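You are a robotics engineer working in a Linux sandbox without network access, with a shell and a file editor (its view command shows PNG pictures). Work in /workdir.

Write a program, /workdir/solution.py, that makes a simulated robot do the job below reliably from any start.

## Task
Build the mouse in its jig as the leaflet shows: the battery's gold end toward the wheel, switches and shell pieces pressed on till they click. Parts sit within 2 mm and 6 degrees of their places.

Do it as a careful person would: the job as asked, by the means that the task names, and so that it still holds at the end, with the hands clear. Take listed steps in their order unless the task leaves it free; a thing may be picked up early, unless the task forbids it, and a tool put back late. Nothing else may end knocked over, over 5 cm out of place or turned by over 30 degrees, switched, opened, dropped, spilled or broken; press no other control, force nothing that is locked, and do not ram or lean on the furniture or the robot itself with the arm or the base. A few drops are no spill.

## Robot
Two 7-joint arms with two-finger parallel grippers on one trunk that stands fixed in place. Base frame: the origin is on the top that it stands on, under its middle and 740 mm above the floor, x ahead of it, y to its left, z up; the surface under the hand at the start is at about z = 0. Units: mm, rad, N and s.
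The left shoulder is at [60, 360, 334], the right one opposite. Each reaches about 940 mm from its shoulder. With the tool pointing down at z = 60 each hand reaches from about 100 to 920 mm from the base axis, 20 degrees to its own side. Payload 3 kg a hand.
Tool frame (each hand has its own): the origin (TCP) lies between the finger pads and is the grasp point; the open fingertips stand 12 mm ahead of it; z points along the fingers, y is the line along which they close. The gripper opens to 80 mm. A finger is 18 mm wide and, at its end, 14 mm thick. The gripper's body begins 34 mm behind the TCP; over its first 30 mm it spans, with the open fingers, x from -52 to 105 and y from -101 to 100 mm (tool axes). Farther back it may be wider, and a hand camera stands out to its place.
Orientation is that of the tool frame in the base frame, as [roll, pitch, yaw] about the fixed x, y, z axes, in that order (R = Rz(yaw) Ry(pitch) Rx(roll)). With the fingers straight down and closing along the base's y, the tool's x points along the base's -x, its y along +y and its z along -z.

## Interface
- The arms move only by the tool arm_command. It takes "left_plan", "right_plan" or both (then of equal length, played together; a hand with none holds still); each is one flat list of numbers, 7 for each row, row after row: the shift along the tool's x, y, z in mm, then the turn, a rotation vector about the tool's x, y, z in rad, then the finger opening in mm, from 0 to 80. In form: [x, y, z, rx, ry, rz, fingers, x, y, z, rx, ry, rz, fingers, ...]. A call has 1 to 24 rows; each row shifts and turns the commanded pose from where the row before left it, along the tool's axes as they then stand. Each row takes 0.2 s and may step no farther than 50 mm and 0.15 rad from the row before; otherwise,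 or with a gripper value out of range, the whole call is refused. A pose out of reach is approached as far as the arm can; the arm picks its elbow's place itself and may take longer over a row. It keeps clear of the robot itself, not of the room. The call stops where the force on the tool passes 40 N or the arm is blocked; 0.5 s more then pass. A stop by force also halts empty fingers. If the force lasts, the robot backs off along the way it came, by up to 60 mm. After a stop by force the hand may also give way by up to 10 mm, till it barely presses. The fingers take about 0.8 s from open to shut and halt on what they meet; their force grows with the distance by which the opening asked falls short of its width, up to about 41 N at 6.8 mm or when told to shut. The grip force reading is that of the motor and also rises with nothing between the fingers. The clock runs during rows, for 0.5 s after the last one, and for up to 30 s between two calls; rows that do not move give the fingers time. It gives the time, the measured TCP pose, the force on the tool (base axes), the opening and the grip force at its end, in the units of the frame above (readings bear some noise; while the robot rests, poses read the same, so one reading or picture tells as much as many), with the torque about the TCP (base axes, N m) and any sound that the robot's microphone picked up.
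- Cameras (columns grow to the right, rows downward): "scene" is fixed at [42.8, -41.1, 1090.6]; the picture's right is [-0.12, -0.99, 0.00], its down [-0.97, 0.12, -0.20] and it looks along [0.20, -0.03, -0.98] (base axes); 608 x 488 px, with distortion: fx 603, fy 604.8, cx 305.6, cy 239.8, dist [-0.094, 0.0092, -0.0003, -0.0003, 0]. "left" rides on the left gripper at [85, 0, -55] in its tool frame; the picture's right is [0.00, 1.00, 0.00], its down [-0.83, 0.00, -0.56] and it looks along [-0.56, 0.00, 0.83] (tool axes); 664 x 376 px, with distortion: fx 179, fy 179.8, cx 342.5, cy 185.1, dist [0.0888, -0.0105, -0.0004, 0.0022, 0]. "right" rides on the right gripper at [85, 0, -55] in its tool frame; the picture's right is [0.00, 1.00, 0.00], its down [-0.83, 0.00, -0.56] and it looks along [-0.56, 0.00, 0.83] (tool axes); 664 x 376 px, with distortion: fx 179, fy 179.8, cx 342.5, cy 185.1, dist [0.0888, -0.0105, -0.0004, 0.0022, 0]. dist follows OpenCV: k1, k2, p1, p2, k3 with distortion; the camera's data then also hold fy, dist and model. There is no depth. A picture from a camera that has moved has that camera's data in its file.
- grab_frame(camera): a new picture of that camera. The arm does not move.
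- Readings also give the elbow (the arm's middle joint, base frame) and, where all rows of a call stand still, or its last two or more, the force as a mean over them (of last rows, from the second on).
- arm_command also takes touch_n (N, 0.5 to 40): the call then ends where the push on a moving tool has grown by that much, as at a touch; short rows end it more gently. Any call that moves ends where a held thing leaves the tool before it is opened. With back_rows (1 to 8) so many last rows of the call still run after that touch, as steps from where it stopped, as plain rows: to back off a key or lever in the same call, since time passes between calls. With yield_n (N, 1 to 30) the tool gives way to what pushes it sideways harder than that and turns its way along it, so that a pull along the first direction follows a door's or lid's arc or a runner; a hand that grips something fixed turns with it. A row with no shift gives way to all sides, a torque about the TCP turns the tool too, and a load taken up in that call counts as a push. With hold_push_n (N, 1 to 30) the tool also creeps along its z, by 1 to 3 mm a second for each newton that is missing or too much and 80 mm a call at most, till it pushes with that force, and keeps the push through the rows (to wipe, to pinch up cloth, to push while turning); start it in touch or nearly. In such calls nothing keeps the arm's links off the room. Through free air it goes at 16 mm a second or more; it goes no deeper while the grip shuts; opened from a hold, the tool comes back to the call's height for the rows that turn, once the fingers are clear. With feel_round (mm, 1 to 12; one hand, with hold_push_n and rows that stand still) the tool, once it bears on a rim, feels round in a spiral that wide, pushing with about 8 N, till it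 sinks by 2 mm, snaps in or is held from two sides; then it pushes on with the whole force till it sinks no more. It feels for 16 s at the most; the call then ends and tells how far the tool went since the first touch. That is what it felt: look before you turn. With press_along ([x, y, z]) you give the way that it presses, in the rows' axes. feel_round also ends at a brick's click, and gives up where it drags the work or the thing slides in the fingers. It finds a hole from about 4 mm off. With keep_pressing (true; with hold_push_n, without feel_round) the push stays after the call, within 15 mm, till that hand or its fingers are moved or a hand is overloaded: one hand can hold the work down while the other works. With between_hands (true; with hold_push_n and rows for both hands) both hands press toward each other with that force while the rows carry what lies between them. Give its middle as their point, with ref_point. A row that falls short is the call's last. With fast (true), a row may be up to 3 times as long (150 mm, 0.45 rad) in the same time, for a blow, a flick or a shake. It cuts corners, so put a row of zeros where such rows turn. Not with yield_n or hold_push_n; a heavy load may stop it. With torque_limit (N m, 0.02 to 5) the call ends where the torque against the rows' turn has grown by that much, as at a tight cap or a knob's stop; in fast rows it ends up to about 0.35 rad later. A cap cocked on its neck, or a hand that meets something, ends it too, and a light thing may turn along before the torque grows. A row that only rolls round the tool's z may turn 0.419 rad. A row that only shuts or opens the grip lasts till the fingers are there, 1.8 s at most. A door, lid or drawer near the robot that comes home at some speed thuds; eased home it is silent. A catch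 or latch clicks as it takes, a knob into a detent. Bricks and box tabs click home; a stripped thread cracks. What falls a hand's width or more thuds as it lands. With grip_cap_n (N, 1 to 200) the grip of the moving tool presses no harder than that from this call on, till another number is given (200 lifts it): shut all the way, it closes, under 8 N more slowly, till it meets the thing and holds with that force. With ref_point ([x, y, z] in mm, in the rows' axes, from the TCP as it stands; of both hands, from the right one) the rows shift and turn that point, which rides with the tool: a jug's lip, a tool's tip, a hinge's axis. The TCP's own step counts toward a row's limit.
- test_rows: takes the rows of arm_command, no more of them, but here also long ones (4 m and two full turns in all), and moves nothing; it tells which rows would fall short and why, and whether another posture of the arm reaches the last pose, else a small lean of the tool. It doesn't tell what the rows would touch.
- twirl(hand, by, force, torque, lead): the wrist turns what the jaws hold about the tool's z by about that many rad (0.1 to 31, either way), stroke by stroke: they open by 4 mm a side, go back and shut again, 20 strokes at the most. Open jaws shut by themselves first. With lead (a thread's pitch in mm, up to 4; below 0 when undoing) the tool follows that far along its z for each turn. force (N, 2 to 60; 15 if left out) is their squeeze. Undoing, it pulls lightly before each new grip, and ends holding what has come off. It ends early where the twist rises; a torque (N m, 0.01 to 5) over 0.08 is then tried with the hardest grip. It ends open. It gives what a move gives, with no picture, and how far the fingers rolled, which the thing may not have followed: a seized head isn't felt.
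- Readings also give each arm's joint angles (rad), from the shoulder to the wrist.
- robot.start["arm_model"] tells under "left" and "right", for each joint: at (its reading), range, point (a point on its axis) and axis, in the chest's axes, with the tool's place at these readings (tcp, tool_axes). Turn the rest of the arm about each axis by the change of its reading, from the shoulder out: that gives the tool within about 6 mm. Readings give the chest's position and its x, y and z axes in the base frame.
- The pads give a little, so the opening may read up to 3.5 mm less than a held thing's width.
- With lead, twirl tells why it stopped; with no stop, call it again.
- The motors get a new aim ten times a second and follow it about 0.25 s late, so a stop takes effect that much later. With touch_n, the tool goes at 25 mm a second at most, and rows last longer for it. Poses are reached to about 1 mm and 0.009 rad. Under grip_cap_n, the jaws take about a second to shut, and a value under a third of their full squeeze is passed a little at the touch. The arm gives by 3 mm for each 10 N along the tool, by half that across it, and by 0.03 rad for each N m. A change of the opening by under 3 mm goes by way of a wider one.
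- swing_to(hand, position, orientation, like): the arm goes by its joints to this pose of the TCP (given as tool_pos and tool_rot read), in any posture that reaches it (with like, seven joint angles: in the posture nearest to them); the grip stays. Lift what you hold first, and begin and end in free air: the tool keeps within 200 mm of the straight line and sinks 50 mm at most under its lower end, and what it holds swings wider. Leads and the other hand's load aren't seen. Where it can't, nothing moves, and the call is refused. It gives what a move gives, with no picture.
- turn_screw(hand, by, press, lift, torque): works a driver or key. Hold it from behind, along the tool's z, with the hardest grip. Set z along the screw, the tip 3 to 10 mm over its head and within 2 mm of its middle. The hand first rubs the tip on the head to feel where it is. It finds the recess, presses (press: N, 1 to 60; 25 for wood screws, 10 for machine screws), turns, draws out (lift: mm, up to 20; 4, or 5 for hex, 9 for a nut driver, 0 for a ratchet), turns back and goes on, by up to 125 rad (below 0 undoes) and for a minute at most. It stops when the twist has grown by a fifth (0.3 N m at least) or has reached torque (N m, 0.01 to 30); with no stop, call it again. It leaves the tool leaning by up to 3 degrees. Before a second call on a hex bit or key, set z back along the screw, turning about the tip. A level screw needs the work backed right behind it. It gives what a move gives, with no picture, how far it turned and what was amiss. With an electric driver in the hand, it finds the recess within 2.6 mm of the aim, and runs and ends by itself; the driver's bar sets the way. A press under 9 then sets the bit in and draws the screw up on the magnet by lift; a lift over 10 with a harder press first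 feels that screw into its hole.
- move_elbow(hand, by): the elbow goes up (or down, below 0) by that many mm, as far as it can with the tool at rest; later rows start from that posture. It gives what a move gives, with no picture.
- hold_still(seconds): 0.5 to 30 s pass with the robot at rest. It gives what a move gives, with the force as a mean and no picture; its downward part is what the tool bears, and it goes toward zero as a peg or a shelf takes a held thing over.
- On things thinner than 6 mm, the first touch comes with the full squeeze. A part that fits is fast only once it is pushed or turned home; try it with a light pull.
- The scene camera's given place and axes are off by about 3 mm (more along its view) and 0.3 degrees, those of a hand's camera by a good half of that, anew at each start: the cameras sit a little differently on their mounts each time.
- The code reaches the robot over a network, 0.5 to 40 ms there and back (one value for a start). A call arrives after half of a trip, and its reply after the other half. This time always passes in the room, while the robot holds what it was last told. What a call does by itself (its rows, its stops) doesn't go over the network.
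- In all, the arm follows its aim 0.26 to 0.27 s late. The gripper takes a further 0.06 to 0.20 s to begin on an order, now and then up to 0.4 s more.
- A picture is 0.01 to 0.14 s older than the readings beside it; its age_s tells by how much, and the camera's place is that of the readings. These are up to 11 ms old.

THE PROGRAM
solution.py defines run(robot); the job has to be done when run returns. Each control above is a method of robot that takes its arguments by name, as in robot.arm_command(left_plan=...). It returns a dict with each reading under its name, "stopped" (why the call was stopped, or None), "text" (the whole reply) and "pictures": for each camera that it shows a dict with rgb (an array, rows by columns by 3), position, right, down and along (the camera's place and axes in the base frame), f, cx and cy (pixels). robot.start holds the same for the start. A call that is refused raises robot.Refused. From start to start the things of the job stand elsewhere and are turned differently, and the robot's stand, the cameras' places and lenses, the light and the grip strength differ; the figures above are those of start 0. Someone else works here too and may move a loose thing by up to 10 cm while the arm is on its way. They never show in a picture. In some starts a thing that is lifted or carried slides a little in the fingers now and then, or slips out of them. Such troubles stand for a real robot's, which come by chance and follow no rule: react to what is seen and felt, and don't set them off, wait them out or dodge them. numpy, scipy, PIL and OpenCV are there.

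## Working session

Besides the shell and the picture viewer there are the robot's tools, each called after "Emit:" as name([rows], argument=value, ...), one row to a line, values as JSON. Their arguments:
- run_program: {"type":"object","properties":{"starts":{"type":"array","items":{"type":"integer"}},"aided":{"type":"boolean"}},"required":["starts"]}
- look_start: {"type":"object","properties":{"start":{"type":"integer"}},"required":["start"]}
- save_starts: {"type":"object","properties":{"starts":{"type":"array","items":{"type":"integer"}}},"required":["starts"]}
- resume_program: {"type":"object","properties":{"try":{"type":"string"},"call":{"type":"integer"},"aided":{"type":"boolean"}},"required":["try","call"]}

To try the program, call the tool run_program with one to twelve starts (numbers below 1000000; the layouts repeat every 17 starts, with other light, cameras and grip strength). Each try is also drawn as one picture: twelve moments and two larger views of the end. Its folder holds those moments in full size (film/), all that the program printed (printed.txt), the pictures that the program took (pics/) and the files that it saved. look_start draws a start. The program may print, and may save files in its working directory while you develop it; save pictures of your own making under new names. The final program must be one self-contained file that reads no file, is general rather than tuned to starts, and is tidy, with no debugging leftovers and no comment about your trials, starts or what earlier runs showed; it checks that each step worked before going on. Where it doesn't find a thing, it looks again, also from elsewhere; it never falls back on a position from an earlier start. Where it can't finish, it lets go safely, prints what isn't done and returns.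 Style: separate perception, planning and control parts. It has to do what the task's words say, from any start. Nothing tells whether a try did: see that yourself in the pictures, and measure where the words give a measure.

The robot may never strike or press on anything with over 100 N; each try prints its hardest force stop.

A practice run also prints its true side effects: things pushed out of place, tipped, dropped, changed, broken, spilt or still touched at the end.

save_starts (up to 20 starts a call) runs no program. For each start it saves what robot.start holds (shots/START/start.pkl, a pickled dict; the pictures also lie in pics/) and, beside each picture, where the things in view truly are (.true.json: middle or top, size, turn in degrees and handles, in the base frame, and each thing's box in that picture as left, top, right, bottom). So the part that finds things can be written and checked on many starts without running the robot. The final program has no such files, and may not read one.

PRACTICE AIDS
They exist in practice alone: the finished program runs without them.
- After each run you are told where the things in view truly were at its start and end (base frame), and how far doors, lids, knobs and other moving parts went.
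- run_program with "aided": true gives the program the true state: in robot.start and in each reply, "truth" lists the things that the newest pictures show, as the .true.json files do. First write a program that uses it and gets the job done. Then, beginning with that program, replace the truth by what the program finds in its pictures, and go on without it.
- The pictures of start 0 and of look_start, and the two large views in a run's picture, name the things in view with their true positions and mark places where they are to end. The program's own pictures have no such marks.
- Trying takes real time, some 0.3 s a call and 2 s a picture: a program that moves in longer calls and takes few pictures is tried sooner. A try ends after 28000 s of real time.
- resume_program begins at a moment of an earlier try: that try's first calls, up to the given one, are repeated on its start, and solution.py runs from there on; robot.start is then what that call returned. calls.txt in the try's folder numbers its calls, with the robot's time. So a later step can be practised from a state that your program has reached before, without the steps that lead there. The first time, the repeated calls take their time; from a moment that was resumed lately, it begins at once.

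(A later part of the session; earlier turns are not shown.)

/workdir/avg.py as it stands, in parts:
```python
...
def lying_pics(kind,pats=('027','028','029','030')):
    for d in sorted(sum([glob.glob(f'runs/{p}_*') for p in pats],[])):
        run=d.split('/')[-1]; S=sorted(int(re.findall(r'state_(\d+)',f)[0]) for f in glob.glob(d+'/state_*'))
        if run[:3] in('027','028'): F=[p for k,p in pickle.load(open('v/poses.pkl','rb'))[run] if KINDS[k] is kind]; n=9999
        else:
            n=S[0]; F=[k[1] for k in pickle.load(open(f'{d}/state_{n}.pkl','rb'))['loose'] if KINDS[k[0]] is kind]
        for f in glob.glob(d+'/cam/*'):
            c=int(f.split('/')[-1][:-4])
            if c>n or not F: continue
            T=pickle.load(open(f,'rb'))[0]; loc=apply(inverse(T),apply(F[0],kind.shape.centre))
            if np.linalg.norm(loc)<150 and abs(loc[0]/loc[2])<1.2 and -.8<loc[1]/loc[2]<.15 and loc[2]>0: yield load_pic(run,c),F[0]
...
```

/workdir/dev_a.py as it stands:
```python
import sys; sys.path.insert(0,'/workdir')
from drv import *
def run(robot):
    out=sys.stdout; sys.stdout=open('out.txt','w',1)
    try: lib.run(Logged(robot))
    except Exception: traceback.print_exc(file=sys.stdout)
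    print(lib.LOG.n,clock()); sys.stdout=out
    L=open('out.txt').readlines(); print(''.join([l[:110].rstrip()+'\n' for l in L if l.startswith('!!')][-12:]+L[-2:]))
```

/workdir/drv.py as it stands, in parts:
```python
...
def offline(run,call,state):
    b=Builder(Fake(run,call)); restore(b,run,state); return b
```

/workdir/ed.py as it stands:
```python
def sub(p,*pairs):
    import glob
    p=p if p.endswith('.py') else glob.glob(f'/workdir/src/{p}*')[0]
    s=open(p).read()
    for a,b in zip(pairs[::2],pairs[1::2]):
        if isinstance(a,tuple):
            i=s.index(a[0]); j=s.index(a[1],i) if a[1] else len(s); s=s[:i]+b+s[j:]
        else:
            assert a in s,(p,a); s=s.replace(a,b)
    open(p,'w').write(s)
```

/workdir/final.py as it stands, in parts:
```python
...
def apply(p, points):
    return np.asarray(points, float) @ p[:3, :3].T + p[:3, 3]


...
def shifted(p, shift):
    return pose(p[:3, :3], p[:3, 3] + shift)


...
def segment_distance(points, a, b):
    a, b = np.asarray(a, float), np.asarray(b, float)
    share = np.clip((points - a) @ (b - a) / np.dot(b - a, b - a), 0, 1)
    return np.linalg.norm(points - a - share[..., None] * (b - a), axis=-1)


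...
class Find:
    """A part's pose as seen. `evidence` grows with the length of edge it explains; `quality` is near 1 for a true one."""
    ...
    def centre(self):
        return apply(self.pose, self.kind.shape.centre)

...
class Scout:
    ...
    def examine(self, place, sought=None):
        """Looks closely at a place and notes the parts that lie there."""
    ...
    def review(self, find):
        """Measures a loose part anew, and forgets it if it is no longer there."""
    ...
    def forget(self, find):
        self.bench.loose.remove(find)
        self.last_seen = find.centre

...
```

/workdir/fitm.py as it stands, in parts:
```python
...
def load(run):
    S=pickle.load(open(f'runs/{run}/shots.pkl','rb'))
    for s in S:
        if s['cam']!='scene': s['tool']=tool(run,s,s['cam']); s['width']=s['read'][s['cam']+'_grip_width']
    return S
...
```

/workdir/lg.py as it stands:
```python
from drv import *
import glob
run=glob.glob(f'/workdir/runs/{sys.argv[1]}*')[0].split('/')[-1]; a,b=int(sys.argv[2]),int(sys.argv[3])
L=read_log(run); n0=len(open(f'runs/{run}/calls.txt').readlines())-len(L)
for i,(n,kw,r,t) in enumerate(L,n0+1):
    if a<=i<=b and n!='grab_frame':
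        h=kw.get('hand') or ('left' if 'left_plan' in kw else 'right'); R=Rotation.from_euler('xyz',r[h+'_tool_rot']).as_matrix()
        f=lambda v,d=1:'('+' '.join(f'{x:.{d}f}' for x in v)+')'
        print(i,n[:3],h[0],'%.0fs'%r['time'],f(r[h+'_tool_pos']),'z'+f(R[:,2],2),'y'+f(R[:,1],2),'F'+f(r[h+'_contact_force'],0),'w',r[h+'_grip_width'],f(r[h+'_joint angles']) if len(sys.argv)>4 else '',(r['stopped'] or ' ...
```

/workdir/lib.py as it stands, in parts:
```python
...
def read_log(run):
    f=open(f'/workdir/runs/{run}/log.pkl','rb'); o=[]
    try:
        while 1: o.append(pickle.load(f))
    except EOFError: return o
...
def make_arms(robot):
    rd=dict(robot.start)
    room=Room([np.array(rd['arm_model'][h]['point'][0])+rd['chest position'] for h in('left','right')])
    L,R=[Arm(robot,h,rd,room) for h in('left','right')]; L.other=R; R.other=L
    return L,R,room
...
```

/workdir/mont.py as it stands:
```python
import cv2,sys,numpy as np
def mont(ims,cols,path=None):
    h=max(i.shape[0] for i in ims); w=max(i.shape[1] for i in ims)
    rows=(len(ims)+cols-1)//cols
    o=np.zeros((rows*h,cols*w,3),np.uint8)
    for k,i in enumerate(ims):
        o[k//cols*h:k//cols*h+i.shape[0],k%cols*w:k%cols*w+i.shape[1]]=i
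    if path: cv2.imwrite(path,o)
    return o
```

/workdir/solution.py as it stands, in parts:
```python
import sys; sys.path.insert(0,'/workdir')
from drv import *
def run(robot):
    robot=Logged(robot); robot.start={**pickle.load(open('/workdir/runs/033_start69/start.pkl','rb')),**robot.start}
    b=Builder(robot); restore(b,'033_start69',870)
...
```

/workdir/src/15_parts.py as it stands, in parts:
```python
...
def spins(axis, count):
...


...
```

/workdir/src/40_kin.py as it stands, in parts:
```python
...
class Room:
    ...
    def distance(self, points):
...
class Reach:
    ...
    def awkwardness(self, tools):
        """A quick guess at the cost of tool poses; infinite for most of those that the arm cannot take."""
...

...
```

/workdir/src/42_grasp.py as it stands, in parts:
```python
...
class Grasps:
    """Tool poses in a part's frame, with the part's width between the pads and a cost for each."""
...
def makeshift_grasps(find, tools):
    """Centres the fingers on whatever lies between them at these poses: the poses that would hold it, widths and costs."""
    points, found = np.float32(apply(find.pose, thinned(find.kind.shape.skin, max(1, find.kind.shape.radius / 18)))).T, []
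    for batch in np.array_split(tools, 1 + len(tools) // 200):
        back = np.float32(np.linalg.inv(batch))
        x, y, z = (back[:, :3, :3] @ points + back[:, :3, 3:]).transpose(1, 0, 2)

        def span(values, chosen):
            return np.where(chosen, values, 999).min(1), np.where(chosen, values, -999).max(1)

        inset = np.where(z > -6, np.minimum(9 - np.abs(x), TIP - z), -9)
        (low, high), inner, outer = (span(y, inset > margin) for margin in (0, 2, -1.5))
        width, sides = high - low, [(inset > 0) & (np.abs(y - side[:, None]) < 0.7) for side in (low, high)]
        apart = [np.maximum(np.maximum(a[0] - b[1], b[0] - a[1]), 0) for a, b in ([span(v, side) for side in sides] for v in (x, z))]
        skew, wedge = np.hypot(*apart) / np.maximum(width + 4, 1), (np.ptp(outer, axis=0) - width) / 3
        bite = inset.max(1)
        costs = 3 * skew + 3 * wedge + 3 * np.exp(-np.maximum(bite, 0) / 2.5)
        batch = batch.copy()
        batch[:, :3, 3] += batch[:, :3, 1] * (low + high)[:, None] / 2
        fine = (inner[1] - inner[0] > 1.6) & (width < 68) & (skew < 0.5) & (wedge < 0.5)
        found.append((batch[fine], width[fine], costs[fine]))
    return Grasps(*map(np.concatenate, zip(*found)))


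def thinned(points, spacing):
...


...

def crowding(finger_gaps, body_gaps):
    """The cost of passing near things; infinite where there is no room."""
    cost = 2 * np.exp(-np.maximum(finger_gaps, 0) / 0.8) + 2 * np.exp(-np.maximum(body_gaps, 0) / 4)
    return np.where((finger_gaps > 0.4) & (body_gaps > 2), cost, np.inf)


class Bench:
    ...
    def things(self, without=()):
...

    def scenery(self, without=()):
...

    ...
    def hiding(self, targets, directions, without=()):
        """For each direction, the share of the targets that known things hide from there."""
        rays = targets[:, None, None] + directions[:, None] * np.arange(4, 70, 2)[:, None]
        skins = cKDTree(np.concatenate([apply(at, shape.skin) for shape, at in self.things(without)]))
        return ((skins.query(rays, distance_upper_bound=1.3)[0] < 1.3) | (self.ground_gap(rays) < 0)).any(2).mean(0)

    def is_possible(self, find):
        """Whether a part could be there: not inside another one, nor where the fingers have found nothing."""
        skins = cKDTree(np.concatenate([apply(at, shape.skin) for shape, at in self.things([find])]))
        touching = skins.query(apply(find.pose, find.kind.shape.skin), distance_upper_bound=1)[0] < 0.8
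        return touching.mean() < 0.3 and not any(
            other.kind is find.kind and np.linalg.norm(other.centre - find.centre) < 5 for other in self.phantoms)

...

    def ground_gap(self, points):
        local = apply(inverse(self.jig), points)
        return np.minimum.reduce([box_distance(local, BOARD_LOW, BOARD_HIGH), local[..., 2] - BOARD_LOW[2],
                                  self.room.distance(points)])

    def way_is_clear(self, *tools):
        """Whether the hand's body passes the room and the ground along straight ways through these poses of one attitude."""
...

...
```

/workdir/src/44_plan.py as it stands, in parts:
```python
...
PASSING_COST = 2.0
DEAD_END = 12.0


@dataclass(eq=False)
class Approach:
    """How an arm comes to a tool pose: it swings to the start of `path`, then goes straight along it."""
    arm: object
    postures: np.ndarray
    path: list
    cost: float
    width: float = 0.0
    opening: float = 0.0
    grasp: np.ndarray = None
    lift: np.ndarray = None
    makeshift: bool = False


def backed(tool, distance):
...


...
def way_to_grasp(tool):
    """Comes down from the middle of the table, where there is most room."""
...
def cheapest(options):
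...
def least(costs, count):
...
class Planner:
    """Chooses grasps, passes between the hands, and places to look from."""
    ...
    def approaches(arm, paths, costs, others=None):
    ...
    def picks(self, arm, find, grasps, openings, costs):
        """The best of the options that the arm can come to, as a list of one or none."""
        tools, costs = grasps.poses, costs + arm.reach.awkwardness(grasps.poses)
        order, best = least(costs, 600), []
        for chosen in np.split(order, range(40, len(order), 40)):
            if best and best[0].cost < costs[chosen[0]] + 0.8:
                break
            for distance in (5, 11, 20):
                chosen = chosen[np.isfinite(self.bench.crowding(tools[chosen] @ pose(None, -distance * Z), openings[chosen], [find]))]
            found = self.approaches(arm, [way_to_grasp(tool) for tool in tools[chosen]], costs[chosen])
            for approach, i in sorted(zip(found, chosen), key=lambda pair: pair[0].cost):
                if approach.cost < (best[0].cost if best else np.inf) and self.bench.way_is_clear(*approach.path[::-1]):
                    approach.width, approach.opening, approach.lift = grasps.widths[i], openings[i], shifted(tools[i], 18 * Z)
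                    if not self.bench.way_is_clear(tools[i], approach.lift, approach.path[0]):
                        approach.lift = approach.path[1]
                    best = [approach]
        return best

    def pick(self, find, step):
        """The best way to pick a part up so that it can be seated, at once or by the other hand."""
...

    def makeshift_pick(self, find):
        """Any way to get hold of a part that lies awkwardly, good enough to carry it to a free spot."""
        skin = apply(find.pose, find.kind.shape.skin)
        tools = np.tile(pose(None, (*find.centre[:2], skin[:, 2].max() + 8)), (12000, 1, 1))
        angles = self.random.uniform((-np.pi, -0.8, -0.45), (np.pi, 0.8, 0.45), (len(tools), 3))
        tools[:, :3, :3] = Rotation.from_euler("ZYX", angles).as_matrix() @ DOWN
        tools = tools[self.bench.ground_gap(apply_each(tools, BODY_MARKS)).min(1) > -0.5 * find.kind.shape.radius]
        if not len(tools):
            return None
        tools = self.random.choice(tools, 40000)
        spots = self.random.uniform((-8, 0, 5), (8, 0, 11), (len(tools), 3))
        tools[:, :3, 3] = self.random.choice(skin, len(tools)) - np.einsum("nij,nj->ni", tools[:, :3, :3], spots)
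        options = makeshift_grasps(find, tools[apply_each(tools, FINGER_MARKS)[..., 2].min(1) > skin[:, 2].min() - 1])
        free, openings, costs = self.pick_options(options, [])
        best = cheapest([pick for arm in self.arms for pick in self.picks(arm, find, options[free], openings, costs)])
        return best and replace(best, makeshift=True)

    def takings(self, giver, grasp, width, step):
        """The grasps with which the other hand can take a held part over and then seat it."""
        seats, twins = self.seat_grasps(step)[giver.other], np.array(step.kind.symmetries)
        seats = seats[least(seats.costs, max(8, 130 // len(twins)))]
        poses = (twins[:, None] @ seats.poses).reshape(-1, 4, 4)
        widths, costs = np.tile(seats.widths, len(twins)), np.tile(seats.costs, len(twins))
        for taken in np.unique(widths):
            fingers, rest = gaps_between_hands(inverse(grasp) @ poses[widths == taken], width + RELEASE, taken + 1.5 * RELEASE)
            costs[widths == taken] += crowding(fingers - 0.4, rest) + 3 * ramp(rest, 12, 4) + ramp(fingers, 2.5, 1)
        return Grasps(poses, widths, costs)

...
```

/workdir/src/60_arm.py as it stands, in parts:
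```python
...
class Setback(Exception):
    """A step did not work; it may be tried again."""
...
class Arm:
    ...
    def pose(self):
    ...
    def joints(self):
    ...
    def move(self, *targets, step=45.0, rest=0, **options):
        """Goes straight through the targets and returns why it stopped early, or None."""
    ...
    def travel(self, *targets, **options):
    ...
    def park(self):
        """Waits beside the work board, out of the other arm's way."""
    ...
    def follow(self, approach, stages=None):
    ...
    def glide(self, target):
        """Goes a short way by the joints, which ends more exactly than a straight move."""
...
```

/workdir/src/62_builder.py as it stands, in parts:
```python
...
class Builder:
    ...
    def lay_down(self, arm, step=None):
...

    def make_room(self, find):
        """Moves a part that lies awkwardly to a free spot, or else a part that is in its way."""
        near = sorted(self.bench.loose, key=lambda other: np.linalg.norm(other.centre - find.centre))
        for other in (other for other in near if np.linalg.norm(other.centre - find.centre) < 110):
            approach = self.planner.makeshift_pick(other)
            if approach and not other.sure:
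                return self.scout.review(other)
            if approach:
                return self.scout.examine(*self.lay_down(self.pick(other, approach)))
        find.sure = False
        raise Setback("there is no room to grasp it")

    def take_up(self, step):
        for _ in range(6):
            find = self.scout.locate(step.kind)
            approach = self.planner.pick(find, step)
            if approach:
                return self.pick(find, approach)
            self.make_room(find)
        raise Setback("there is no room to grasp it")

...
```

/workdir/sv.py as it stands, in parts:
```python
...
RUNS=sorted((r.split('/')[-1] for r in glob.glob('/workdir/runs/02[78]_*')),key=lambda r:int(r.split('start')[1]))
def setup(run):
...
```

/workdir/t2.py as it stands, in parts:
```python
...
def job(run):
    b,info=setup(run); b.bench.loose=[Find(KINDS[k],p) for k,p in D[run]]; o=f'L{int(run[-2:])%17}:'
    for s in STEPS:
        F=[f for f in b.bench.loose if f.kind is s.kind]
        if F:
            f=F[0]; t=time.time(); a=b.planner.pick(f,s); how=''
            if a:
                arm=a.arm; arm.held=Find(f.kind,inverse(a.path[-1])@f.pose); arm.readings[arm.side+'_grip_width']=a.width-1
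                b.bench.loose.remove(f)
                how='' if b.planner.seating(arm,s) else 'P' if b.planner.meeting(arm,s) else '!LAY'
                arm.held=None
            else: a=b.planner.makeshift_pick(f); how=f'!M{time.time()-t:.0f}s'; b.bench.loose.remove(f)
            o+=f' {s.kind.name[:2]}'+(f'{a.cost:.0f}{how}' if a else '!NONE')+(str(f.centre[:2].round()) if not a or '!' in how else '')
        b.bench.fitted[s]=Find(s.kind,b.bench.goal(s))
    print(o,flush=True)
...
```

Emit:
resume_program(try="033_start69", call=923, aided=true)

```text
start 69: the program ran to its end; ended at 1678 s after 36 calls; force stops 0; side effects: ms base was pushed out of place; picture: runs/034_start69/film.png
truly, at the start (base frame, mm): sensor lens middle [159.0, 179.0, 8.0], turned -77.0 degrees; mouse circuit board middle [483.0, 130.0, 21.0], turned 148.0 degrees; steel weight middle [169.0, -140.0, 7.0], turned 161.0 degrees; scroll wheel middle [305.0, 100.0, 26.0], turned -90.0 degrees; mouse battery middle [408.0, 42.0, 19.0], turned 99.0 degrees; red microswitch middle [311.0, 306.0, 17.0], turned 161.0 degrees; red microswitch middle [404.0, 141.0, 17.0], turned 57.0 degrees; nose strip middle [165.0, -200.0, 4.0], turned 9.0 degrees; orange speed key middle [383.0, 4.0, 16.0], turned 74.0 degrees; left mouse button middle [372.0, -188.0, 20.0], turned -151.0 degrees; right mouse button middle [461.0, -108.0, 20.0], turned 105.0 degrees; teal palm cover middle [424.0, 243.0, 28.0], turned 156.0 degrees; mouse leaflet middle [625.0, 15.0, 133.0], turned -90.0 degrees; brown work board middle [350.0, 15.0, 15.0], turned -90.0 degrees; grey mouse base middle [300.0, 15.0, 19.0], turned -90.0 degrees
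truly, at the end (base frame, mm): sensor lens middle [291.0, -11.0, 27.0], turned -135.0 degrees; mouse circuit board middle [311.0, 55.0, 26.0], turned 9.0 degrees; steel weight middle [253.0, 3.0, 28.0], turned 20.0 degrees; steel weight middle [279.0, 25.0, 23.0], turned -166.0 degrees; scroll wheel middle [412.0, -20.0, 19.0], turned 154.0 degrees; mouse battery middle [266.0, 14.0, 25.0], turned -140.0 degrees; red microswitch middle [296.0, 64.0, 19.0], turned -160.0 degrees; red microswitch middle [322.0, 68.0, 25.0], turned 9.0 degrees; nose strip middle [311.0, -22.0, 26.0], turned -139.0 degrees; orange speed key middle [312.0, 43.0, 33.0], turned 11.0 degrees; left mouse button middle [393.0, 30.0, 20.0], turned 176.0 degrees; right mouse button middle [477.0, -110.0, 22.0], turned 151.0 degrees; teal palm cover middle [268.0, 25.0, 39.0], turned -79.0 degrees
  base 5 [ 1.27 -0.87 -0.06] [-0.   0.  -2.7] -1.21 placed [-3.09 -2.89 -0.68] [-3.   0.9  9.8] 0.29 true [4.4 4.7 6.4] yaw -81.0 tilt 20
[[(array([-22.9,  14. ,  21. ]), 12.0, 12)], [(array([37.1, 16. , 14. ]), -139.0, 92)]]
   press nose strip 12 [-0.58 -0.81 -5.68] [-0.   0.1 -0.2] {'snaps': 7, 'pops': 3} [-6.42 55.94 43.94] [ 0.46  0.12 -0.88]
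   press speed key 17 [ 1.07 -2.12 -2.25] [-0.2 -0.1 -0.2] {'snaps': 7, 'pops': 3} [-9.56 18.4  55.7 ] [-0.12  0.46 -0.88]
   press palm cover 22 [ 1.4  -1.38  5.21] [-0.1 -0.1 -0. ] {'snaps': 7, 'pops': 3} [-0.   -5.   51.95] [-0.  0. -1.]
   press right button 27 [-0.06  0.02 -5.36] [-0.1 -0.1 -0. ] {'snaps': 7, 'pops': 3} [32.7  21.13 45.92] [-0.  0. -1.]
   press left button 32 [ 0.7  -0.73  0.16] [-0.4 -0.1  0. ] {'snaps': 7, 'pops': 3} [-33.34  21.35  45.3 ] [-0.  0. -1.]
[[(array([-27.9,  12. ,  21. ]), 11.0, 10)], [(array([37.1, 11. , 14. ]), -139.0, 93)]]
```

```bash
cd /workdir && cp dev_a.py solution.py && sed -i 's/Arm(robot,h,rd,room)/Arm(robot,h,rd,room,Ear())/' lib.py && cat sv.py | head -30; timeout 570 python t2.py
```

```text
from drv import *
import glob,lib
RUNS=sorted((r.split('/')[-1] for r in glob.glob('/workdir/runs/02[78]_*')),key=lambda r:int(r.split('start')[1]))
def setup(run):
    info=pickle.load(open(f'/workdir/runs/{run}/info.pkl','rb')); return offline(run,info['state'],info['state']),info
L1: le3 ci2 sw3 sw3 wh1 ba2 we3 we3 sp4P no5P le4P ri4P pa1
L0: le4 ci1 sw3 sw4 wh2 ba2 we3 we3 sp4P no7P le4P ri3!M3s[ 119. -235.] pa16
L2: le2 ci1 sw3 sw3 wh2 ba3 we3 we3 sp4P no5P le4P ri4P pa2
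L3: le2 ci1 sw4 sw3 wh2 ba2 we3 we3 sp5P no5P le7P ri1!M4s[ 149. -225.] pa2
L4: le3 ci3 sw3 sw4 wh2 ba2 we3 we3 sp8P no8P le4P ri5P pa1
L5: le2 ci1 sw3 sw4 wh1 ba2 we3 we3 sp3P no4P le3 ri4P pa2
L6: le5 ci1 sw3 sw4 wh1 ba3 we3 we5 sp3 no!NONE[ 182. -280.] le4P ri4P pa2
L7: le2 ci1 sw4 sw2!M2s[74. 53.] wh1 ba4 we3 we3 sp4P no16!LAY[ 388. -173.] le4P ri4P pa2
L8: le2 ci2 sw3 sw1!M3s[377.  88.] wh1 ba3 we3 we1!M8s[ 424. -217.] sp16!LAY[ 237. -310.] no5P le4P ri4P pa2!LAY[184. -10.]
L9: le2 ci1 sw3 sw3 wh1 ba2 we3 we3 sp5P no9!LAY[ 202. -202.] le4P ri4P pa1
L12: le2 ci1 sw3 sw3 wh2 ba2 we4 we3 sp5P no5P le4P ri4P pa2
L11: le1!M4s[122. -46.] ci1 sw15!LAY[239. 148.] sw4 wh2 ba17!LAY[162. 192.] we3 we2!M9s[101.  -2.] sp4P no5P le4P ri4P pa2
L13: le2 ci1!M3s[112.  16.] sw2!M3s[133. -56.] sw15!LAY[ 96. 182.] wh2 ba3 we3 we4 sp4P no5P le4P ri0!M6s[ 118. -130.] pa1
L14: le4 ci1 sw4 sw15!LAY[ 214. -277.] wh2 ba2 we3 we1!M7s[108. -13.] sp4P no6P le4P ri4P pa2!LAY[161.  90.]
L15: le2 ci1 sw3 sw!NONE[ 22. -81.] wh2 ba2 we3 we4P sp15!LAY[156. -29.] no5P le4P ri4P pa2
L16: le2 ci1 sw3 sw15!LAY[330. 248.] wh1 ba1!M4s[168. 221.] we4 we3 sp3P no5P le4P ri4P pa4P
```

```bash
cd /workdir && cat > e.py <<'E'
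from ed import sub
sub('42','''        bite = inset.max(1)
''','''        bite = np.minimum(*(span(inset, np.abs(y - side[:, None]) < 0.3)[1] for side in (low, high)))
''','& (wedge < 0.5)','& (wedge < 0.5) & (bite > 2.3)',
'''    def ground_gap(self, points):''','''    def skins(self, things):
        return cKDTree(np.concatenate([apply(at, shape.skin) for shape, at in things]))

    def ground_gap(self, points):''',
'cKDTree(np.concatenate([apply(at, shape.skin) for shape, at in self.things(without)]))','skins_of(self.things(without))',
'cKDTree(np.concatenate([apply(at, shape.skin) for shape, at in self.things([find])]))','skins_of(self.things([find]))',
('    def skins(self','    def ground_gap'),'',
'def crowding(finger_gaps','''def skins_of(things):
    return cKDTree(np.concatenate([apply(at, shape.skin) for shape, at in things]))


def crowding(finger_gaps''')
sub('44','''    makeshift: bool = False
''','''    makeshift: bool = False
    number: int = 0
''','''                    approach.width, approach.opening, approach.lift = grasps.widths[i], openings[i], shifted(tools[i], 18 * Z)
''','''                    approach = replace(approach, number=i, width=grasps.widths[i], opening=openings[i], lift=shifted(tools[i], 18 * Z))
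''','DEAD_END = 12.0\n','DEAD_END = 12.0\nSTROKE = 45.0\n',
'''        tools = np.tile(pose(None, (*find.centre[:2], skin[:, 2].max() + 8)), (12000, 1, 1))
        angles = self.random.uniform((-np.pi, -0.8, -0.45), (np.pi, 0.8, 0.45), (len(tools), 3))
        tools[:, :3, :3] = Rotation.from_euler("ZYX", angles).as_matrix() @ DOWN
''','''        tools = self.leaning_tools((*find.centre[:2], skin[:, 2].max() + 8), 12000)
''','''    def makeshift_pick(''','''    def leaning_tools(self, place, count):
        """Tool poses at one place that point more or less down."""
        tools = np.tile(pose(None, place), (count, 1, 1))
        angles = self.random.uniform((-np.pi, -0.8, -0.45), (np.pi, 0.8, 0.45), (count, 3))
        tools[:, :3, :3] = Rotation.from_euler("ZYX", angles).as_matrix() @ DOWN
        return tools

    def makeshift_pick(''',
'    def takings(','''    def raking(self, find):
        """How to set one finger behind a part that cannot be grasped, and the stroke that pushes it toward more room."""
        skin, others = apply(find.pose, thinned(find.kind.shape.skin, 2)), skins_of(self.bench.scenery([find]))
        ways = np.array(spins(Z, 72))[:, :3, 0]
        swept = skin + ways[:, None, None] * np.arange(0, STROKE + 1, 3)[:, None, None]
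        gaps = np.minimum(skins_of(self.bench.things([find])).query(swept)[0] - 3, self.bench.ground_gap(swept)).min(2)
        ends = find.centre + np.r_[ways, [0 * X]] * STROKE
        room = np.minimum(self.bench.room.distance(ends + 80 * Z), 130) + np.minimum(others.query(ends)[0], 30)
        gains = np.where((gaps > gaps[:, :1] - 1).all(1), room[:-1] - room[-1], 0)
        tools = self.leaning_tools(find.centre, 30000)
        openings = self.random.choice((0.0, 40.0, 78.0), len(tools))
        faces = np.einsum("nij,nj->ni", tools[:, :3, :3], self.random.choice([X, -X, Y, -Y], len(tools)))
        way = (faces @ ways.T).argmax(1)
        tips = tools[:, :3, 2] * TIP - tools[:, :3, 1] * (np.sign(tools[:, 2, 1]) * (openings / 2 + 7))[:, None]
        tools[:, :3, 3] -= tips + (ways * (((find.centre - skin) @ ways.T).max(0) + 13)[:, None])[way]
        tools[:, :2, 3] += self.random.uniform(-3, 3, (len(tools), 2))
        lowest = np.abs(tools[:, 2, :2]) @ (9, 7) + 1.2
        tools[:, 2, 3] += skin[:, 2].min() - find.centre[2] + lowest
        costs = 4 * (lowest + 8 * faces[:, 2]) / np.ptp(skin[:, 2])
        useful = (gains[way] > 8) & (costs < 2.6)
        tools, openings, way = tools[useful], openings[useful], way[useful]
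        costs = costs[useful] + 30 / gains[way] + self.bench.crowding(tools, openings)
        for share in (0.3, 0.6, 1.0):
            free, moved = np.isfinite(costs), tools.copy()
            moved[:, :3, 3] += share * STROKE * ways[way]
            costs[free] += 0.3 * self.bench.crowding(moved[free], openings[free], [find])
        options = Grasps(tools, openings, costs)
        best = cheapest([pick for arm in self.arms for pick in self.picks(arm, find, options, openings, costs)])
        return best and (best, STROKE * ways[way[best.number]])

    def takings(''')
sub('62',('    def make_room(','    def take_up('),'''    def rake(self, find, approach, stroke):
        arm, tool = approach.arm, approach.path[-1]
        arm.other.park()
        arm.opening = approach.opening
        arm.follow(approach, 2)
        self.scout.forget(find)
        arm.travel(backed(tool, 20), rest=3)
        arm.glide(backed(tool, 17))
        arm.glide(tool)
        arm.move(shifted(tool, stroke), step=4, touch_n=8)
        arm.travel(backed(arm.aim, 25), approach.path[0], step=20)
        self.scout.examine(find.centre + stroke, find.kind)

    def make_room(self, find):
        """Moves a part that lies awkwardly to a better spot, or else a part that is in its way."""
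        near = sorted(self.bench.loose, key=lambda other: np.linalg.norm(other.centre - find.centre))
        for other in (other for other in near if np.linalg.norm(other.centre - find.centre) < 110):
            approach = self.planner.makeshift_pick(other)
            if approach and not other.sure:
                return self.scout.review(other)
            if approach:
                return self.scout.examine(*self.lay_down(self.pick(other, approach)))
            raking = other is find and self.planner.raking(find)
            if raking:
                return self.rake(find, *raking)
        find.sure = False
        raise Setback("there is no room to grasp it")

''')
E
python e.py; cat > t14.py <<'E'
from sv import *
from multiprocessing import Pool
D=pickle.load(open('v/poses.pkl','rb'))
C=[(0,(119,-235)),(3,(149,-225)),(6,(182,-280)),(7,(74,53)),(8,(377,88)),(8,(424,-217)),(11,(122,-46)),(11,(101,-2)),(13,(112,16)),(13,(133,-56)),(13,(118,-130)),(14,(108,-13)),(15,(22,-81)),(16,(168,221))]
if len(sys.argv)>1: C=[c for c in C if str(c[0]) in sys.argv[1:]]
def job(c):
    run=[r for r in RUNS if int(r[-2:])%17==c[0]][0]
    b,info=setup(run); b.bench.loose=[Find(KINDS[k],p) for k,p in D[run]]
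    f=min(b.bench.loose,key=lambda f:np.linalg.norm(f.centre[:2]-c[1]))
    b.bench.loose=[g for g in b.bench.loose if KINDS.index(g.kind)>=KINDS.index(f.kind)]
    o=f'{c} {f.kind.name} M'
    for i in range(2): a=b.planner.makeshift_pick(f); o+=f' {a.cost:.1f}' if a else ' -'
    for i in range(2):
        t=time.time(); r=b.planner.raking(f); o+=f' | {r[0].arm.side[0]} {r[0].cost:.1f} o{r[0].opening:.0f} {r[1][:2].round()} z{r[0].path[-1][:2,2].round(1)}' if r else ' | -'
    print(o,f'{time.time()-t:.0f}s',flush=True)
Pool(2).map(job,C,1)
E
timeout 550 python t14.py
```

```text
(0, (119, -235)) right button M - - | - | - 7s
(3, (149, -225)) right button M 2.1 2.2 | l 3.5 o78 [-12.  43.] z[-0.5 -0.1] | l 4.2 o78 [-4. 45.] z[-0.6  0.1] 6s
(6, (182, -280)) nose strip M - - | - | - 1s
(7, (74, 53)) switch M 2.5 2.5 | r 2.9 o78 [41. 19.] z[-0.6 -0.2] | r 3.5 o78 [39. 22.] z[-0.7 -0.1] 3s
(8, (424, -217)) weight M 1.3 1.1 | r 3.6 o40 [-42.  15.] z[-0.1 -0.2] | l 3.5 o78 [-41.  19.] z[ 0.2 -0.4] 4s
(8, (377, 88)) switch M 0.9 0.5 | r 2.9 o78 [41. 19.] z[-0.  -0.1] | r 3.1 o40 [41. 19.] z[ 0.1 -0.1] 9s
(11, (122, -46)) lens M 1.0 0.9 | l 2.7 o78 [ -8. -44.] z[-0.2  0.3] | l 2.6 o78 [ -8. -44.] z[-0.2  0. ] 3s
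(11, (101, -2)) weight M - - | - | r 7.1 o78 [  4. -45.] z[-0.4 -0. ] 2s
(13, (133, -56)) switch M 2.9 3.5 | - | - 1s
(13, (112, 16)) circuit board M 0.9 1.2 | r 4.7 o78 [-4. 45.] z[-0.3 -0.2] | l 5.2 o78 [-4. 45.] z[-0.2 -0.1] 9s
(13, (118, -130)) right button M 1.5 1.4 | - | - 4s
(15, (22, -81)) switch M - - | - | - 1s
(14, (108, -13)) weight M 2.1 2.1 | l 5.7 o78 [ -0. -45.] z[-0.5  0.2] | l 6.2 o40 [ -0. -45.] z[-0.4  0.2] 2s
(16, (168, 221)) battery M 1.7 1.8 | r 3.6 o78 [ -4. -45.] z[-0.4  0. ] | r 3.8 o78 [ -4. -45.] z[-0.3 -0. ] 2s
```

```bash
cd /workdir && cat t10.py; python lg.py 033_start74 336 400 j | cut -c1-190 | head -40
```

```text
from drv import *
import glob,re
for d in sorted(glob.glob('runs/03[0-3]*')):
    run=d[5:]; L=read_log(run); S=sorted(int(re.findall(r'state_(\d+)',f)[0]) for f in glob.glob(d+'/state_*')); b=offline(run,S[0],S[0]); best=[]
    for i,(n,kw,r,t) in enumerate(L):
        if n=='grab_frame': continue
        side=kw.get('hand') or ('left' if 'left_plan' in kw else 'right'); arm=b.arms[side=='right']; arm.readings.update(r)
        P=apply(arm.pose,BODY_SKIN); D=b.bench.room.distance(P); k=D.argmin()
        s=f'{run} {i+1} {side[0]} tcp{arm.pose[:3,3].round()} d={D[k]:.1f} at{P[k].round()} hand{BODY_SKIN[k].round()} g={b.bench.ground_gap(P).min():.1f}'
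        if 'out of reach' in r['text']: print('OUT',s,[l for l in r['text'].split('\n') if 'out of reach' in l][0][:150])
        elif P[k][0]<300: best.append((D[k],s))
    if min(best)[0]<9: print('ok ',min(best)[1])
336 swi l 517s (301.0 -47.3 102.8) z(-0.08 -0.05 -1.00) y(0.02 -1.00 0.05) F(-0 -0 1) w 13.8 (1.0 0.2 0.0 2.5 0.2 0.4 -2.3)  
337 swi l 518s (236.1 -50.3 74.0) z(-0.22 0.02 -0.98) y(-0.49 -0.87 0.09) F(0 -0 0) w 13.8 (1.0 0.3 0.1 2.5 0.3 0.5 -2.8)  
339 swi l 527s (298.0 -244.2 109.9) z(-0.17 -0.14 -0.97) y(0.39 -0.92 0.07) F(-0 1 -0) w 13.8 (1.2 0.6 -0.0 1.9 0.4 0.7 -1.9)  
340 arm l 528s (227.1 -241.1 67.5) z(-0.17 -0.15 -0.97) y(0.39 -0.92 0.07) F(1 -1 1) w 58.4 (1.2 0.6 0.0 2.0 0.4 0.5 -1.8)  
342 arm l 529s (224.0 -244.9 48.4) z(-0.17 -0.15 -0.97) y(0.39 -0.92 0.07) F(0 -1 -0) w 58.4 (1.2 0.6 0.1 2.0 0.4 0.5 -1.8)  
343 swi l 530s (223.9 -247.5 44.1) z(-0.17 -0.15 -0.97) y(0.39 -0.92 0.07) F(0 0 -0) w 58.4 (1.2 0.7 0.1 1.9 0.4 0.5 -1.8)  
344 swi l 531s (221.5 -250.0 32.6) z(-0.17 -0.15 -0.97) y(0.39 -0.92 0.07) F(0 -0 -0) w 58.4 (1.2 0.7 0.1 1.9 0.3 0.4 -1.8)  
345 arm l 532s (221.7 -249.9 32.4) z(-0.17 -0.15 -0.97) y(0.39 -0.92 0.07) F(-0 1 -0) w 47.8 (1.2 0.7 0.1 1.9 0.3 0.4 -1.8)  
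346 arm l 534s (300.6 -245.7 110.3) z(-0.17 -0.15 -0.97) y(0.39 -0.92 0.07) F(0 -1 0) w 47.7 (1.1 0.6 0.1 1.9 0.3 0.6 -1.8)  
347 swi l 536s (421.5 15.9 110.1) z(-0.16 -0.16 -0.97) y(0.49 -0.87 0.07) F(0 -0 -0) w 47.8 (0.7 0.3 0.0 2.4 0.4 0.5 -2.3)  
348 arm l 537s (423.6 16.7 45.3) z(-0.15 -0.17 -0.97) y(0.49 -0.87 0.07) F(0 2 -0) w 47.8 (0.7 0.4 0.1 2.3 0.5 0.4 -2.4)  
349 arm l 541s (422.6 16.0 32.2) z(-0.15 -0.17 -0.97) y(0.49 -0.87 0.07) F(-0 0 0) w 47.8 (0.7 0.5 0.1 2.3 0.5 0.4 -2.4) eft hand): the force on the tool changed by as muc 
350 arm l 543s (422.5 16.0 32.1) z(-0.16 -0.17 -0.97) y(0.49 -0.87 0.07) F(-0 -0 1) w 52.9 (0.7 0.5 0.1 2.3 0.5 0.4 -2.4)  
351 arm l 545s (424.3 19.3 110.1) z(-0.15 -0.17 -0.97) y(0.49 -0.87 0.07) F(0 -0 0) w 52.9 (0.7 0.3 0.0 2.4 0.4 0.5 -2.3)  
352 swi l 547s (363.1 -12.1 69.5) z(-0.07 -0.02 -1.00) y(0.34 -0.94 -0.00) F(1 0 -0) w 52.9 (0.9 0.3 0.0 2.4 0.2 0.4 -2.1)  
354 swi l 552s (427.2 15.0 99.3) z(0.23 0.04 -0.97) y(0.41 0.90 0.13) F(-1 0 1) w 52.9 (0.8 0.3 -0.0 2.4 -0.6 0.3 0.9)  
355 swi l 553s (453.9 4.4 76.9) z(0.22 -0.01 -0.97) y(0.04 1.00 -0.00) F(0 -1 -0) w 52.9 (0.7 0.4 -0.0 2.4 -0.6 0.2 1.2)  
357 swi l 558s (379.9 470.6 470.1) z(0.00 0.00 -1.00) y(0.00 1.00 0.00) F(0 0 -0) w 52.9 (-0.3 -0.7 -0.0 2.4 -0.0 1.5 -0.3)  
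358 swi r 562s (271.1 -279.9 109.6) z(-0.58 0.00 -0.81) y(0.02 1.00 -0.01) F(0 0 0) w 11.1 (1.3 -0.2 -1.2 2.9 -0.1 1.0 0.3)  
359 arm r 563s (200.7 -279.5 44.6) z(-0.58 0.00 -0.81) y(0.02 1.00 -0.01) F(1 1 -0) w 32.3 (1.6 0.2 -1.1 3.0 0.6 0.7 -0.1)  
361 arm r 564s (189.3 -278.0 29.0) z(-0.58 0.00 -0.81) y(0.02 1.00 -0.01) F(1 0 0) w 32.3 (1.5 0.3 -0.9 3.0 0.8 0.7 -0.3)  
362 swi r 565s (188.1 -280.4 26.3) z(-0.58 0.00 -0.81) y(0.02 1.00 -0.01) F(-0 0 0) w 32.3 (1.5 0.3 -0.9 3.0 0.9 0.7 -0.3)  
363 arm r 566s (186.5 -279.1 23.2) z(-0.58 0.00 -0.81) y(0.02 1.00 -0.01) F(-1 -0 0) w 32.0 (1.4 0.3 -0.8 3.0 0.9 0.7 -0.3)  
364 arm r 567s (184.8 -277.8 46.1) z(-0.58 0.00 -0.81) y(0.02 1.00 -0.01) F(0 0 0) w 32.0 (1.8 0.2 -1.2 3.0 0.8 0.8 -0.2)  
365 arm r 569s (187.3 -278.1 110.8) z(-0.58 0.00 -0.81) y(0.02 1.00 -0.01) F(1 1 -1) w 32.0 (2.5 0.8 -1.8 3.0 1.0 1.4 -0.4)  
366 swi r 575s (379.8 -470.5 469.7) z(-0.00 0.00 -1.00) y(0.00 1.00 0.00) F(-0 0 0) w 32.0 (-0.3 -0.7 -0.0 2.4 -0.0 1.5 -0.3)  
367 swi l 578s (294.7 15.5 178.6) z(0.06 0.06 -1.00) y(0.11 0.99 0.06) F(0 0 -0) w 52.9 (0.7 -0.1 0.3 2.7 -0.1 0.6 0.9)  
368 swi l 580s (268.2 -279.6 72.9) z(-0.19 0.00 -0.98) y(-0.00 1.00 0.00) F(1 -1 1) w 52.9 (1.2 0.8 0.0 1.6 0.2 0.8 1.1)  
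370 swi l 582s (307.4 -276.3 107.0) z(-0.13 -0.14 -0.98) y(-0.10 0.99 -0.12) F(1 0 1) w 52.9 (1.1 0.7 0.1 1.7 0.2 0.7 1.1)  
371 swi l 583s (247.0 -231.9 76.0) z(0.26 -0.23 -0.94) y(0.52 0.85 -0.06) F(-0 0 -0) w 52.9 (1.2 0.6 -0.0 2.1 -0.7 0.2 1.4)  
373 arm l 586s (248.0 -230.9 110.2) z(0.26 -0.23 -0.94) y(0.52 0.85 -0.06) F(-0 0 0) w 52.9 (1.2 0.5 0.0 2.1 -0.7 0.3 1.3)  
374 swi l 587s (271.4 -227.0 110.5) z(0.25 -0.20 -0.95) y(0.47 0.88 -0.07) F(1 -0 0) w 52.9 (1.1 0.5 0.1 2.1 -0.6 0.3 1.3)  
375 swi l 589s (267.4 -279.2 72.6) z(-0.19 0.00 -0.98) y(-0.00 1.00 0.00) F(0 -0 1) w 52.9 (1.2 0.8 0.0 1.6 0.2 0.8 1.1)  
377 swi l 590s (323.0 -218.6 111.4) z(-0.06 -0.03 -1.00) y(0.01 1.00 -0.03) F(0 1 -1) w 52.9 (1.3 0.6 -0.2 1.9 0.2 0.7 1.0)  
378 swi l 592s (246.8 -232.1 76.5) z(0.26 -0.23 -0.94) y(0.52 0.85 -0.06) F(0 1 0) w 52.9 (1.2 0.6 -0.0 2.1 -0.7 0.2 1.4)  
380 arm l 595s (247.6 -232.0 108.5) z(0.25 -0.23 -0.94) y(0.52 0.85 -0.06) F(0 1 -0) w 52.9 (1.2 0.5 0.0 2.1 -0.7 0.3 1.3)  
381 swi l 597s (359.9 -222.1 97.7) z(-0.20 -0.05 -0.98) y(-0.17 0.99 -0.02) F(0 -1 -1) w 52.9 (1.0 0.7 0.0 1.7 0.3 0.8 1.0)  
382 swi l 598s (267.2 -279.8 73.5) z(-0.18 -0.00 -0.98) y(-0.00 1.00 -0.00) F(-0 -0 -0) w 52.9 (1.2 0.8 0.0 1.6 0.2 0.8 1.1)  
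384 swi l 600s (320.2 -202.2 116.4) z(0.34 -0.14 -0.93) y(0.41 0.91 0.01) F(-1 -1 -0) w 52.9 (1.2 0.5 -0.1 2.1 -0.7 0.4 1.3)  
385 swi l 602s (247.2 -231.9 77.0) z(0.26 -0.22 -0.94) y(0.52 0.85 -0.06) F(0 -0 1) w 52.9 (1.3 0.6 -0.0 2.1 -0.7 0.2 1.4)  
```

```bash
cd /workdir && cat > t10.py <<'E'
from drv import *
import glob,re
def parts(P,sh):
    x, y, z = np.moveaxis(P - sh * (1, 1, 0), -1, 0)
    y, taper = np.abs(y), 0.2 * np.clip(z - 14, 0, 170)
    return np.maximum.reduce([y - 95 + taper, 0.66 * x + 0.75 * y - 76 + taper / 2, x - 72, -160 - x, z - 145]), segment_distance(P, sh * (1, 1, 0), sh) - 60
for d in sorted(glob.glob('runs/02[89]*')+glob.glob('runs/03[0-3]*')+sum([glob.glob(f'runs/{a}*') for a in sys.argv[1:]],[])):
    run=d[5:]; L=read_log(run); S=sorted(int(re.findall(r'state_(\d+)',f)[0]) for f in glob.glob(d+'/state_*')); b=offline(run,S[0],S[0]); best=[]; last=None
    for i,(n,kw,r,t) in enumerate(L):
        if n=='grab_frame': continue
        side=kw.get('hand') or ('left' if 'left_plan' in kw else 'right'); arm=b.arms[side=='right']; arm.readings.update(r)
        P=apply(arm.pose,BODY_SKIN); sh=min(b.bench.room.shoulders,key=lambda s:np.linalg.norm(s-arm.pose[:3,3])); F,C=parts(P,sh); k=F.argmin()
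        W=(parts(arm.balls,sh)[1]-arm.kin.radii)[10:14]
        s=f"{run} {i+1} {'own' if np.allclose(sh,arm.kin.shoulder) else 'oth'} tcp{arm.pose[:3,3].round()} foot {F[k]:.0f} at{(P[k]-sh*(1,1,0)).round()} hand{BODY_SKIN[k].round()} col {C.min():.0f} z{P[C.argmin(),2]:.0f} wr{W.min():.0f} j4 {arm.joints[3]:.2f}"
        s=re.sub(r'\.(?=[ \]])','',re.sub(' +',' ',s))
        if 'out of reach' in r['text']:
            if min(F[k],C.min(),W.min())<90 and(last is None or np.linalg.norm(last-arm.pose[:3,3])>15): print('OUT',s)
            last=arm.pose[:3,3]
        else: best.append((min(F[k],C.min()),s,W.min()))
    for w in('own','oth'):
        B=[x for x in best if w in x[1]]
        if B and min(B)[0]<34: print('ok ',min(B)[1])
        elif B and w=='oth' and min(x[2] for x in B)<86: print('okw',min(B,key=lambda x:x[2])[1])
E
python t10.py; grep -h REFUSED runs/02[89]*/out.txt runs/03[0-3]*/out.txt | wc -l
```

```text
okw 028_start20 83 oth tcp[ 289 -392 70] foot 58 at[130 35 151] hand[114 -17 -88] col 75 z151 wr83 j4 1.02
okw 028_start28 45 oth tcp[116 148 113] foot 88 at[ 47 -157 144] hand[-52 4 -37] col 89 z337 wr83 j4 2.29
okw 028_start30 62 oth tcp[ 241 -446 90] foot 55 at[ 96 -67 194] hand[114 17 -72] col 57 z187 wr68 j4 1.08
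ok  028_start31 74 own tcp[ -86 -424 146] foot 21 at[-173 -87 160] hand[-13 5 -35] col 79 z214 wr126 j4 2.90
okw 028_start31 69 oth tcp[ 36 -138 112] foot 55 at[-61 116 193] hand[ -32 -103 -87] col 69 z210 wr86 j4 2.33
OUT 029_start37 322 oth tcp[ 68 -112 95] foot 50 at[ 15 115 164] hand[ -32 -103 -104] col 56 z164 wr80 j4 2.25
OUT 029_start37 327 oth tcp[ 189 -197 91] foot 28 at[ 66 59 171] hand[114 17 -88] col 29 z171 wr73 j4 2.20
OUT 029_start37 329 oth tcp[ 181 -205 81] foot 27 at[ 67 61 149] hand[114 17 -56] col 31 z149 wr93 j4 2.13
OUT 029_start37 361 oth tcp[ 50 -88 155] foot 120 at[ 19 181 257] hand[ -45 20 -130] col 92 z349 wr86 j4 2.30
ok  029_start37 422 oth tcp[ 64 155 96] foot 29 at[ 21 -102 127] hand[ -4 103 -35] col 42 z173 wr93 j4 2.29
okw 029_start38 88 oth tcp[ 101 -199 121] foot 53 at[ 42 115 171] hand[-52 22 -37] col 62 z171 wr85 j4 2.24
OUT 029_start40 311 oth tcp[ 243 -272 107] foot 24 at[ 96 31 142] hand[ 4 103 -35] col 39 z213 wr86 j4 1.67
OUT 029_start40 1075 oth tcp[ 54 115 99] foot 80 at[ -56 -141 195] hand[ -32 103 -104] col 82 z308 wr84 j4 2.30
OUT 029_start40 1220 oth tcp[141 134 111] foot 80 at[ 88 -107 202] hand[ -32 -103 -104] col 79 z202 wr86 j4 2.30
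ok  029_start40 1438 own tcp[ 125 -515 121] foot 30 at[ 63 -65 170] hand[-22 93 -35] col 23 z175 wr102 j4 2.96
ok  029_start40 2445 oth tcp[ 180 -227 108] foot 40 at[ 68 71 185] hand[100 -17 -47] col 28 z198 wr100 j4 1.92
OUT 030_start45 451 own tcp[ 185 -403 114] foot 60 at[ 76 -92 201] hand[ 22 -103 -35] col 59 z201 wr116 j4 2.91
OUT 031_start52 1357 own tcp[ 173 -400 134] foot 54 at[126 -38 180] hand[ 22 25 -35] col 55 z237 wr106 j4 2.94
ok  032_start60 739 own tcp[ 215 -279 29] foot 24 at[96 -3 70] hand[ 22 -103 -35] col 36 z70 wr88 j4 2.96
ok  032_start64 343 own tcp[ 231 -339 32] foot 33 at[105 17 141] hand[114 17 -56] col 47 z141 wr87 j4 2.97
ok  032_start66 672 own tcp[121 464 125] foot 29 at[101 32 145] hand[ 22 -74 -35] col 27 z245 wr88 j4 2.98
ok  033_start68 535 own tcp[ 118 -214 27] foot 33 at[ 24 102 142] hand[114 17 -56] col 45 z142 wr93 j4 2.94
ok  033_start68 629 oth tcp[ 94 140 18] foot 32 at[ 18 -118 59] hand[ 22 103 -35] col 59 z59 wr112 j4 2.24
okw 033_start70 542 oth tcp[ 231 -229 115] foot 105 at[ 67 167 131] hand[ -22 -103 -35] col 115 z166 wr85 j4 1.92
OUT 033_start71 832 own tcp[346 -91 170] foot 95 at[125 96 176] hand[ 36 40 -230] col 97 z177 wr50 j4 2.99
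ok  033_start71 666 oth tcp[ 123 -213 20] foot 5 at[-22 90 63] hand[ 22 103 -35] col 33 z63 wr97 j4 2.11
OUT 033_start74 363 own tcp[ 186 -279 23] foot 29 at[ 66 66 135] hand[114 -17 -56] col 34 z135 wr77 j4 2.98
OUT 033_start74 364 own tcp[ 185 -278 46] foot 32 at[ 64 68 158] hand[114 -17 -56] col 33 z158 wr70 j4 3.03
OUT 033_start74 401 own tcp[ 190 -280 28] foot 29 at[ 71 61 140] hand[114 -17 -56] col 33 z140 wr81 j4 2.98
ok  033_start74 430 own tcp[ 189 -280 28] foot 28 at[ 73 58 141] hand[114 -17 -56] col 33 z141 wr80 j4 2.98
OUT 033_start79 269 oth tcp[178 203 34] foot 26 at[ 73 -64 74] hand[ 22 103 -35] col 37 z74 wr105 j4 1.52
ok  033_start79 283 own tcp[181 205 40] foot 27 at[ 76 -62 81] hand[ 22 103 -35] col 38 z81 wr92 j4 2.96
ok  033_start79 268 oth tcp[182 204 38] foot 28 at[ 77 -63 78] hand[ 22 103 -35] col 39 z78 wr108 j4 1.51
227
```

```bash
cd /workdir && cat > e.py <<'E'
from ed import sub
sub('40','SELF_MARGIN = 28.0','COLUMN_BERTH = 94.0','[foot - SELF_MARGIN, segment_distance(points, shoulder * (1, 1, 0), shoulder) - 60 - SELF_MARGIN]','[foot - 2, segment_distance(points, shoulder * (1, 1, 0), shoulder) - COLUMN_BERTH]')
E
python e.py; timeout 550 python t14.py 0 6 11 13 15
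```

```text
(6, (182, -280)) nose strip M - - | - | - 1s
(11, (122, -46)) lens M 1.0 0.9 | l 2.7 o78 [ -8. -44.] z[-0.2  0.3] | l 2.6 o78 [ -8. -44.] z[-0.2  0. ] 3s
(0, (119, -235)) right button M 2.9 3.8 | - | - 6s
(11, (101, -2)) weight M - - | - | r 7.1 o78 [  4. -45.] z[-0.4 -0. ] 2s
(13, (133, -56)) switch M 2.9 3.5 | - | - 1s
(13, (112, 16)) circuit board M 0.9 1.2 | r 4.7 o78 [-4. 45.] z[-0.3 -0.2] | l 5.2 o78 [-4. 45.] z[-0.2 -0.1] 8s
(13, (118, -130)) right button M 1.8 1.2 | - | - 4s
(15, (22, -81)) switch M - - | - | - 1s
```

```bash
cd /workdir && cat > t15.py <<'E'
from sv import *
D=pickle.load(open('v/poses.pkl','rb'))
C=[(6,(182,-280)),(11,(101,-2)),(15,(22,-81))]
_p=Planner.picks
def picks(self,arm,find,grasps,openings,costs):
    tools=grasps.poses; c=costs+arm.reach.awkwardness(tools); ch=least(c,600); n=[len(costs),np.isfinite(costs).sum(),len(ch)]
    for d in(5,11,20): ch=ch[np.isfinite(self.bench.crowding(tools[ch]@pose(None,-d*Z),openings[ch],[find]))]
    n.append(len(ch)); F=self.approaches(arm,[way_to_grasp(t) for t in tools[ch]],c[ch]); F=[a for a in F if np.isfinite(a.cost)]; n.append(len(F))
    G=[a for a in self.approaches(arm,[[t] for t in tools[ch]],c[ch]) if np.isfinite(a.cost)]
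    n.append(sum(self.bench.way_is_clear(*a.path[::-1]) for a in F)); print('  ',arm.side,n,'ik at end only',len(G))
    ok=np.isfinite(costs)
    if ok.any() and arm.side=='left': print('     z',tools[ok,:2,2].min(0),tools[ok,:2,2].max(0),'x',np.histogram(np.arctan2(tools[ok,1,0],tools[ok,0,0]),12,(-np.pi,np.pi))[0])
    return []
Planner.picks=picks
for c in C:
    run=[r for r in RUNS if int(r[-2:])%17==c[0]][0]
    b,info=setup(run); b.bench.loose=[Find(KINDS[k],p) for k,p in D[run]]
    f=min(b.bench.loose,key=lambda f:np.linalg.norm(f.centre[:2]-c[1]))
    b.bench.loose=[g for g in b.bench.loose if KINDS.index(g.kind)>=KINDS.index(f.kind)]
    S=apply(f.pose,f.kind.shape.skin); print(c,S.min(0),S.max(0),b.bench.jig[:2,3],[(g.kind.name,g.centre.round()) for g in b.bench.loose if np.linalg.norm(g.centre-f.centre)<130])
    if len(sys.argv)>1: b.bench.loose=[f]
    b.planner.makeshift_pick(f); b.planner.raking(f)
E
python t15.py 1
```

```text
(6, (182, -280)) [ 176.17 -292.7    -0.25] [ 186.75 -267.96    9.88] [300.05 -34.95] [('right button', array([ 209., -258.,   20.])), ('nose strip', array([ 182., -280.,    3.]))]
   left [1, np.int64(1), 0, 0, 0, 0] ik at end only 0
     z [-0.37  0.04] [-0.37  0.04] x [0 0 0 0 0 1 0 0 0 0 0 0]
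   right [1, np.int64(1), 1, 1, 0, 0] ik at end only 1
   left [3477, np.int64(0), 0, 0, 0, 0] ik at end only 0
   right [3477, np.int64(0), 0, 0, 0, 0] ik at end only 0
(11, (101, -2)) [95.66 -7.55 -0.2 ] [107.11   3.96  14.28] [250.01 -35.2 ] [('weight', array([101.,  -2.,   7.]))]
   left [205, np.int64(205), 205, 5, 5, 0] ik at end only 5
     z [-0.48 -0.27] [-0.31  0.53] x [ 0  0  0  4 42 35 89 33  0  1  1  0]
   right [205, np.int64(205), 205, 5, 5, 0] ik at end only 5
   left [6073, np.int64(14), 14, 5, 5, 1] ik at end only 5
     z [-0.49 -0.38] [-0.22  0.24] x [0 1 0 0 0 1 7 5 0 0 0 0]
   right [6073, np.int64(14), 14, 5, 5, 1] ik at end only 5
(15, (22, -81)) [ 14.82 -86.59  -0.37] [ 29.1  -75.23   9.43] [250.07 -35.15] [('left button', array([ 89., -94.,   8.])), ('switch', array([ 22., -81.,   5.]))]
   left [195, np.int64(195), 68, 66, 50, 23] ik at end only 50
     z [-0.67  0.2 ] [0.5  0.68] x [ 0  2  5 33  0  0  0 33 67  4 25 26]
   right [195, np.int64(195), 189, 169, 19, 9] ik at end only 126
   left [9106, np.int64(54), 2, 2, 0, 0] ik at end only 1
     z [-0.51  0.27] [0.58 0.66] x [ 0  1 11 27  7  0  0  0  3  4  1  0]
   right [9106, np.int64(54), 50, 45, 0, 0] ik at end only 4
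```

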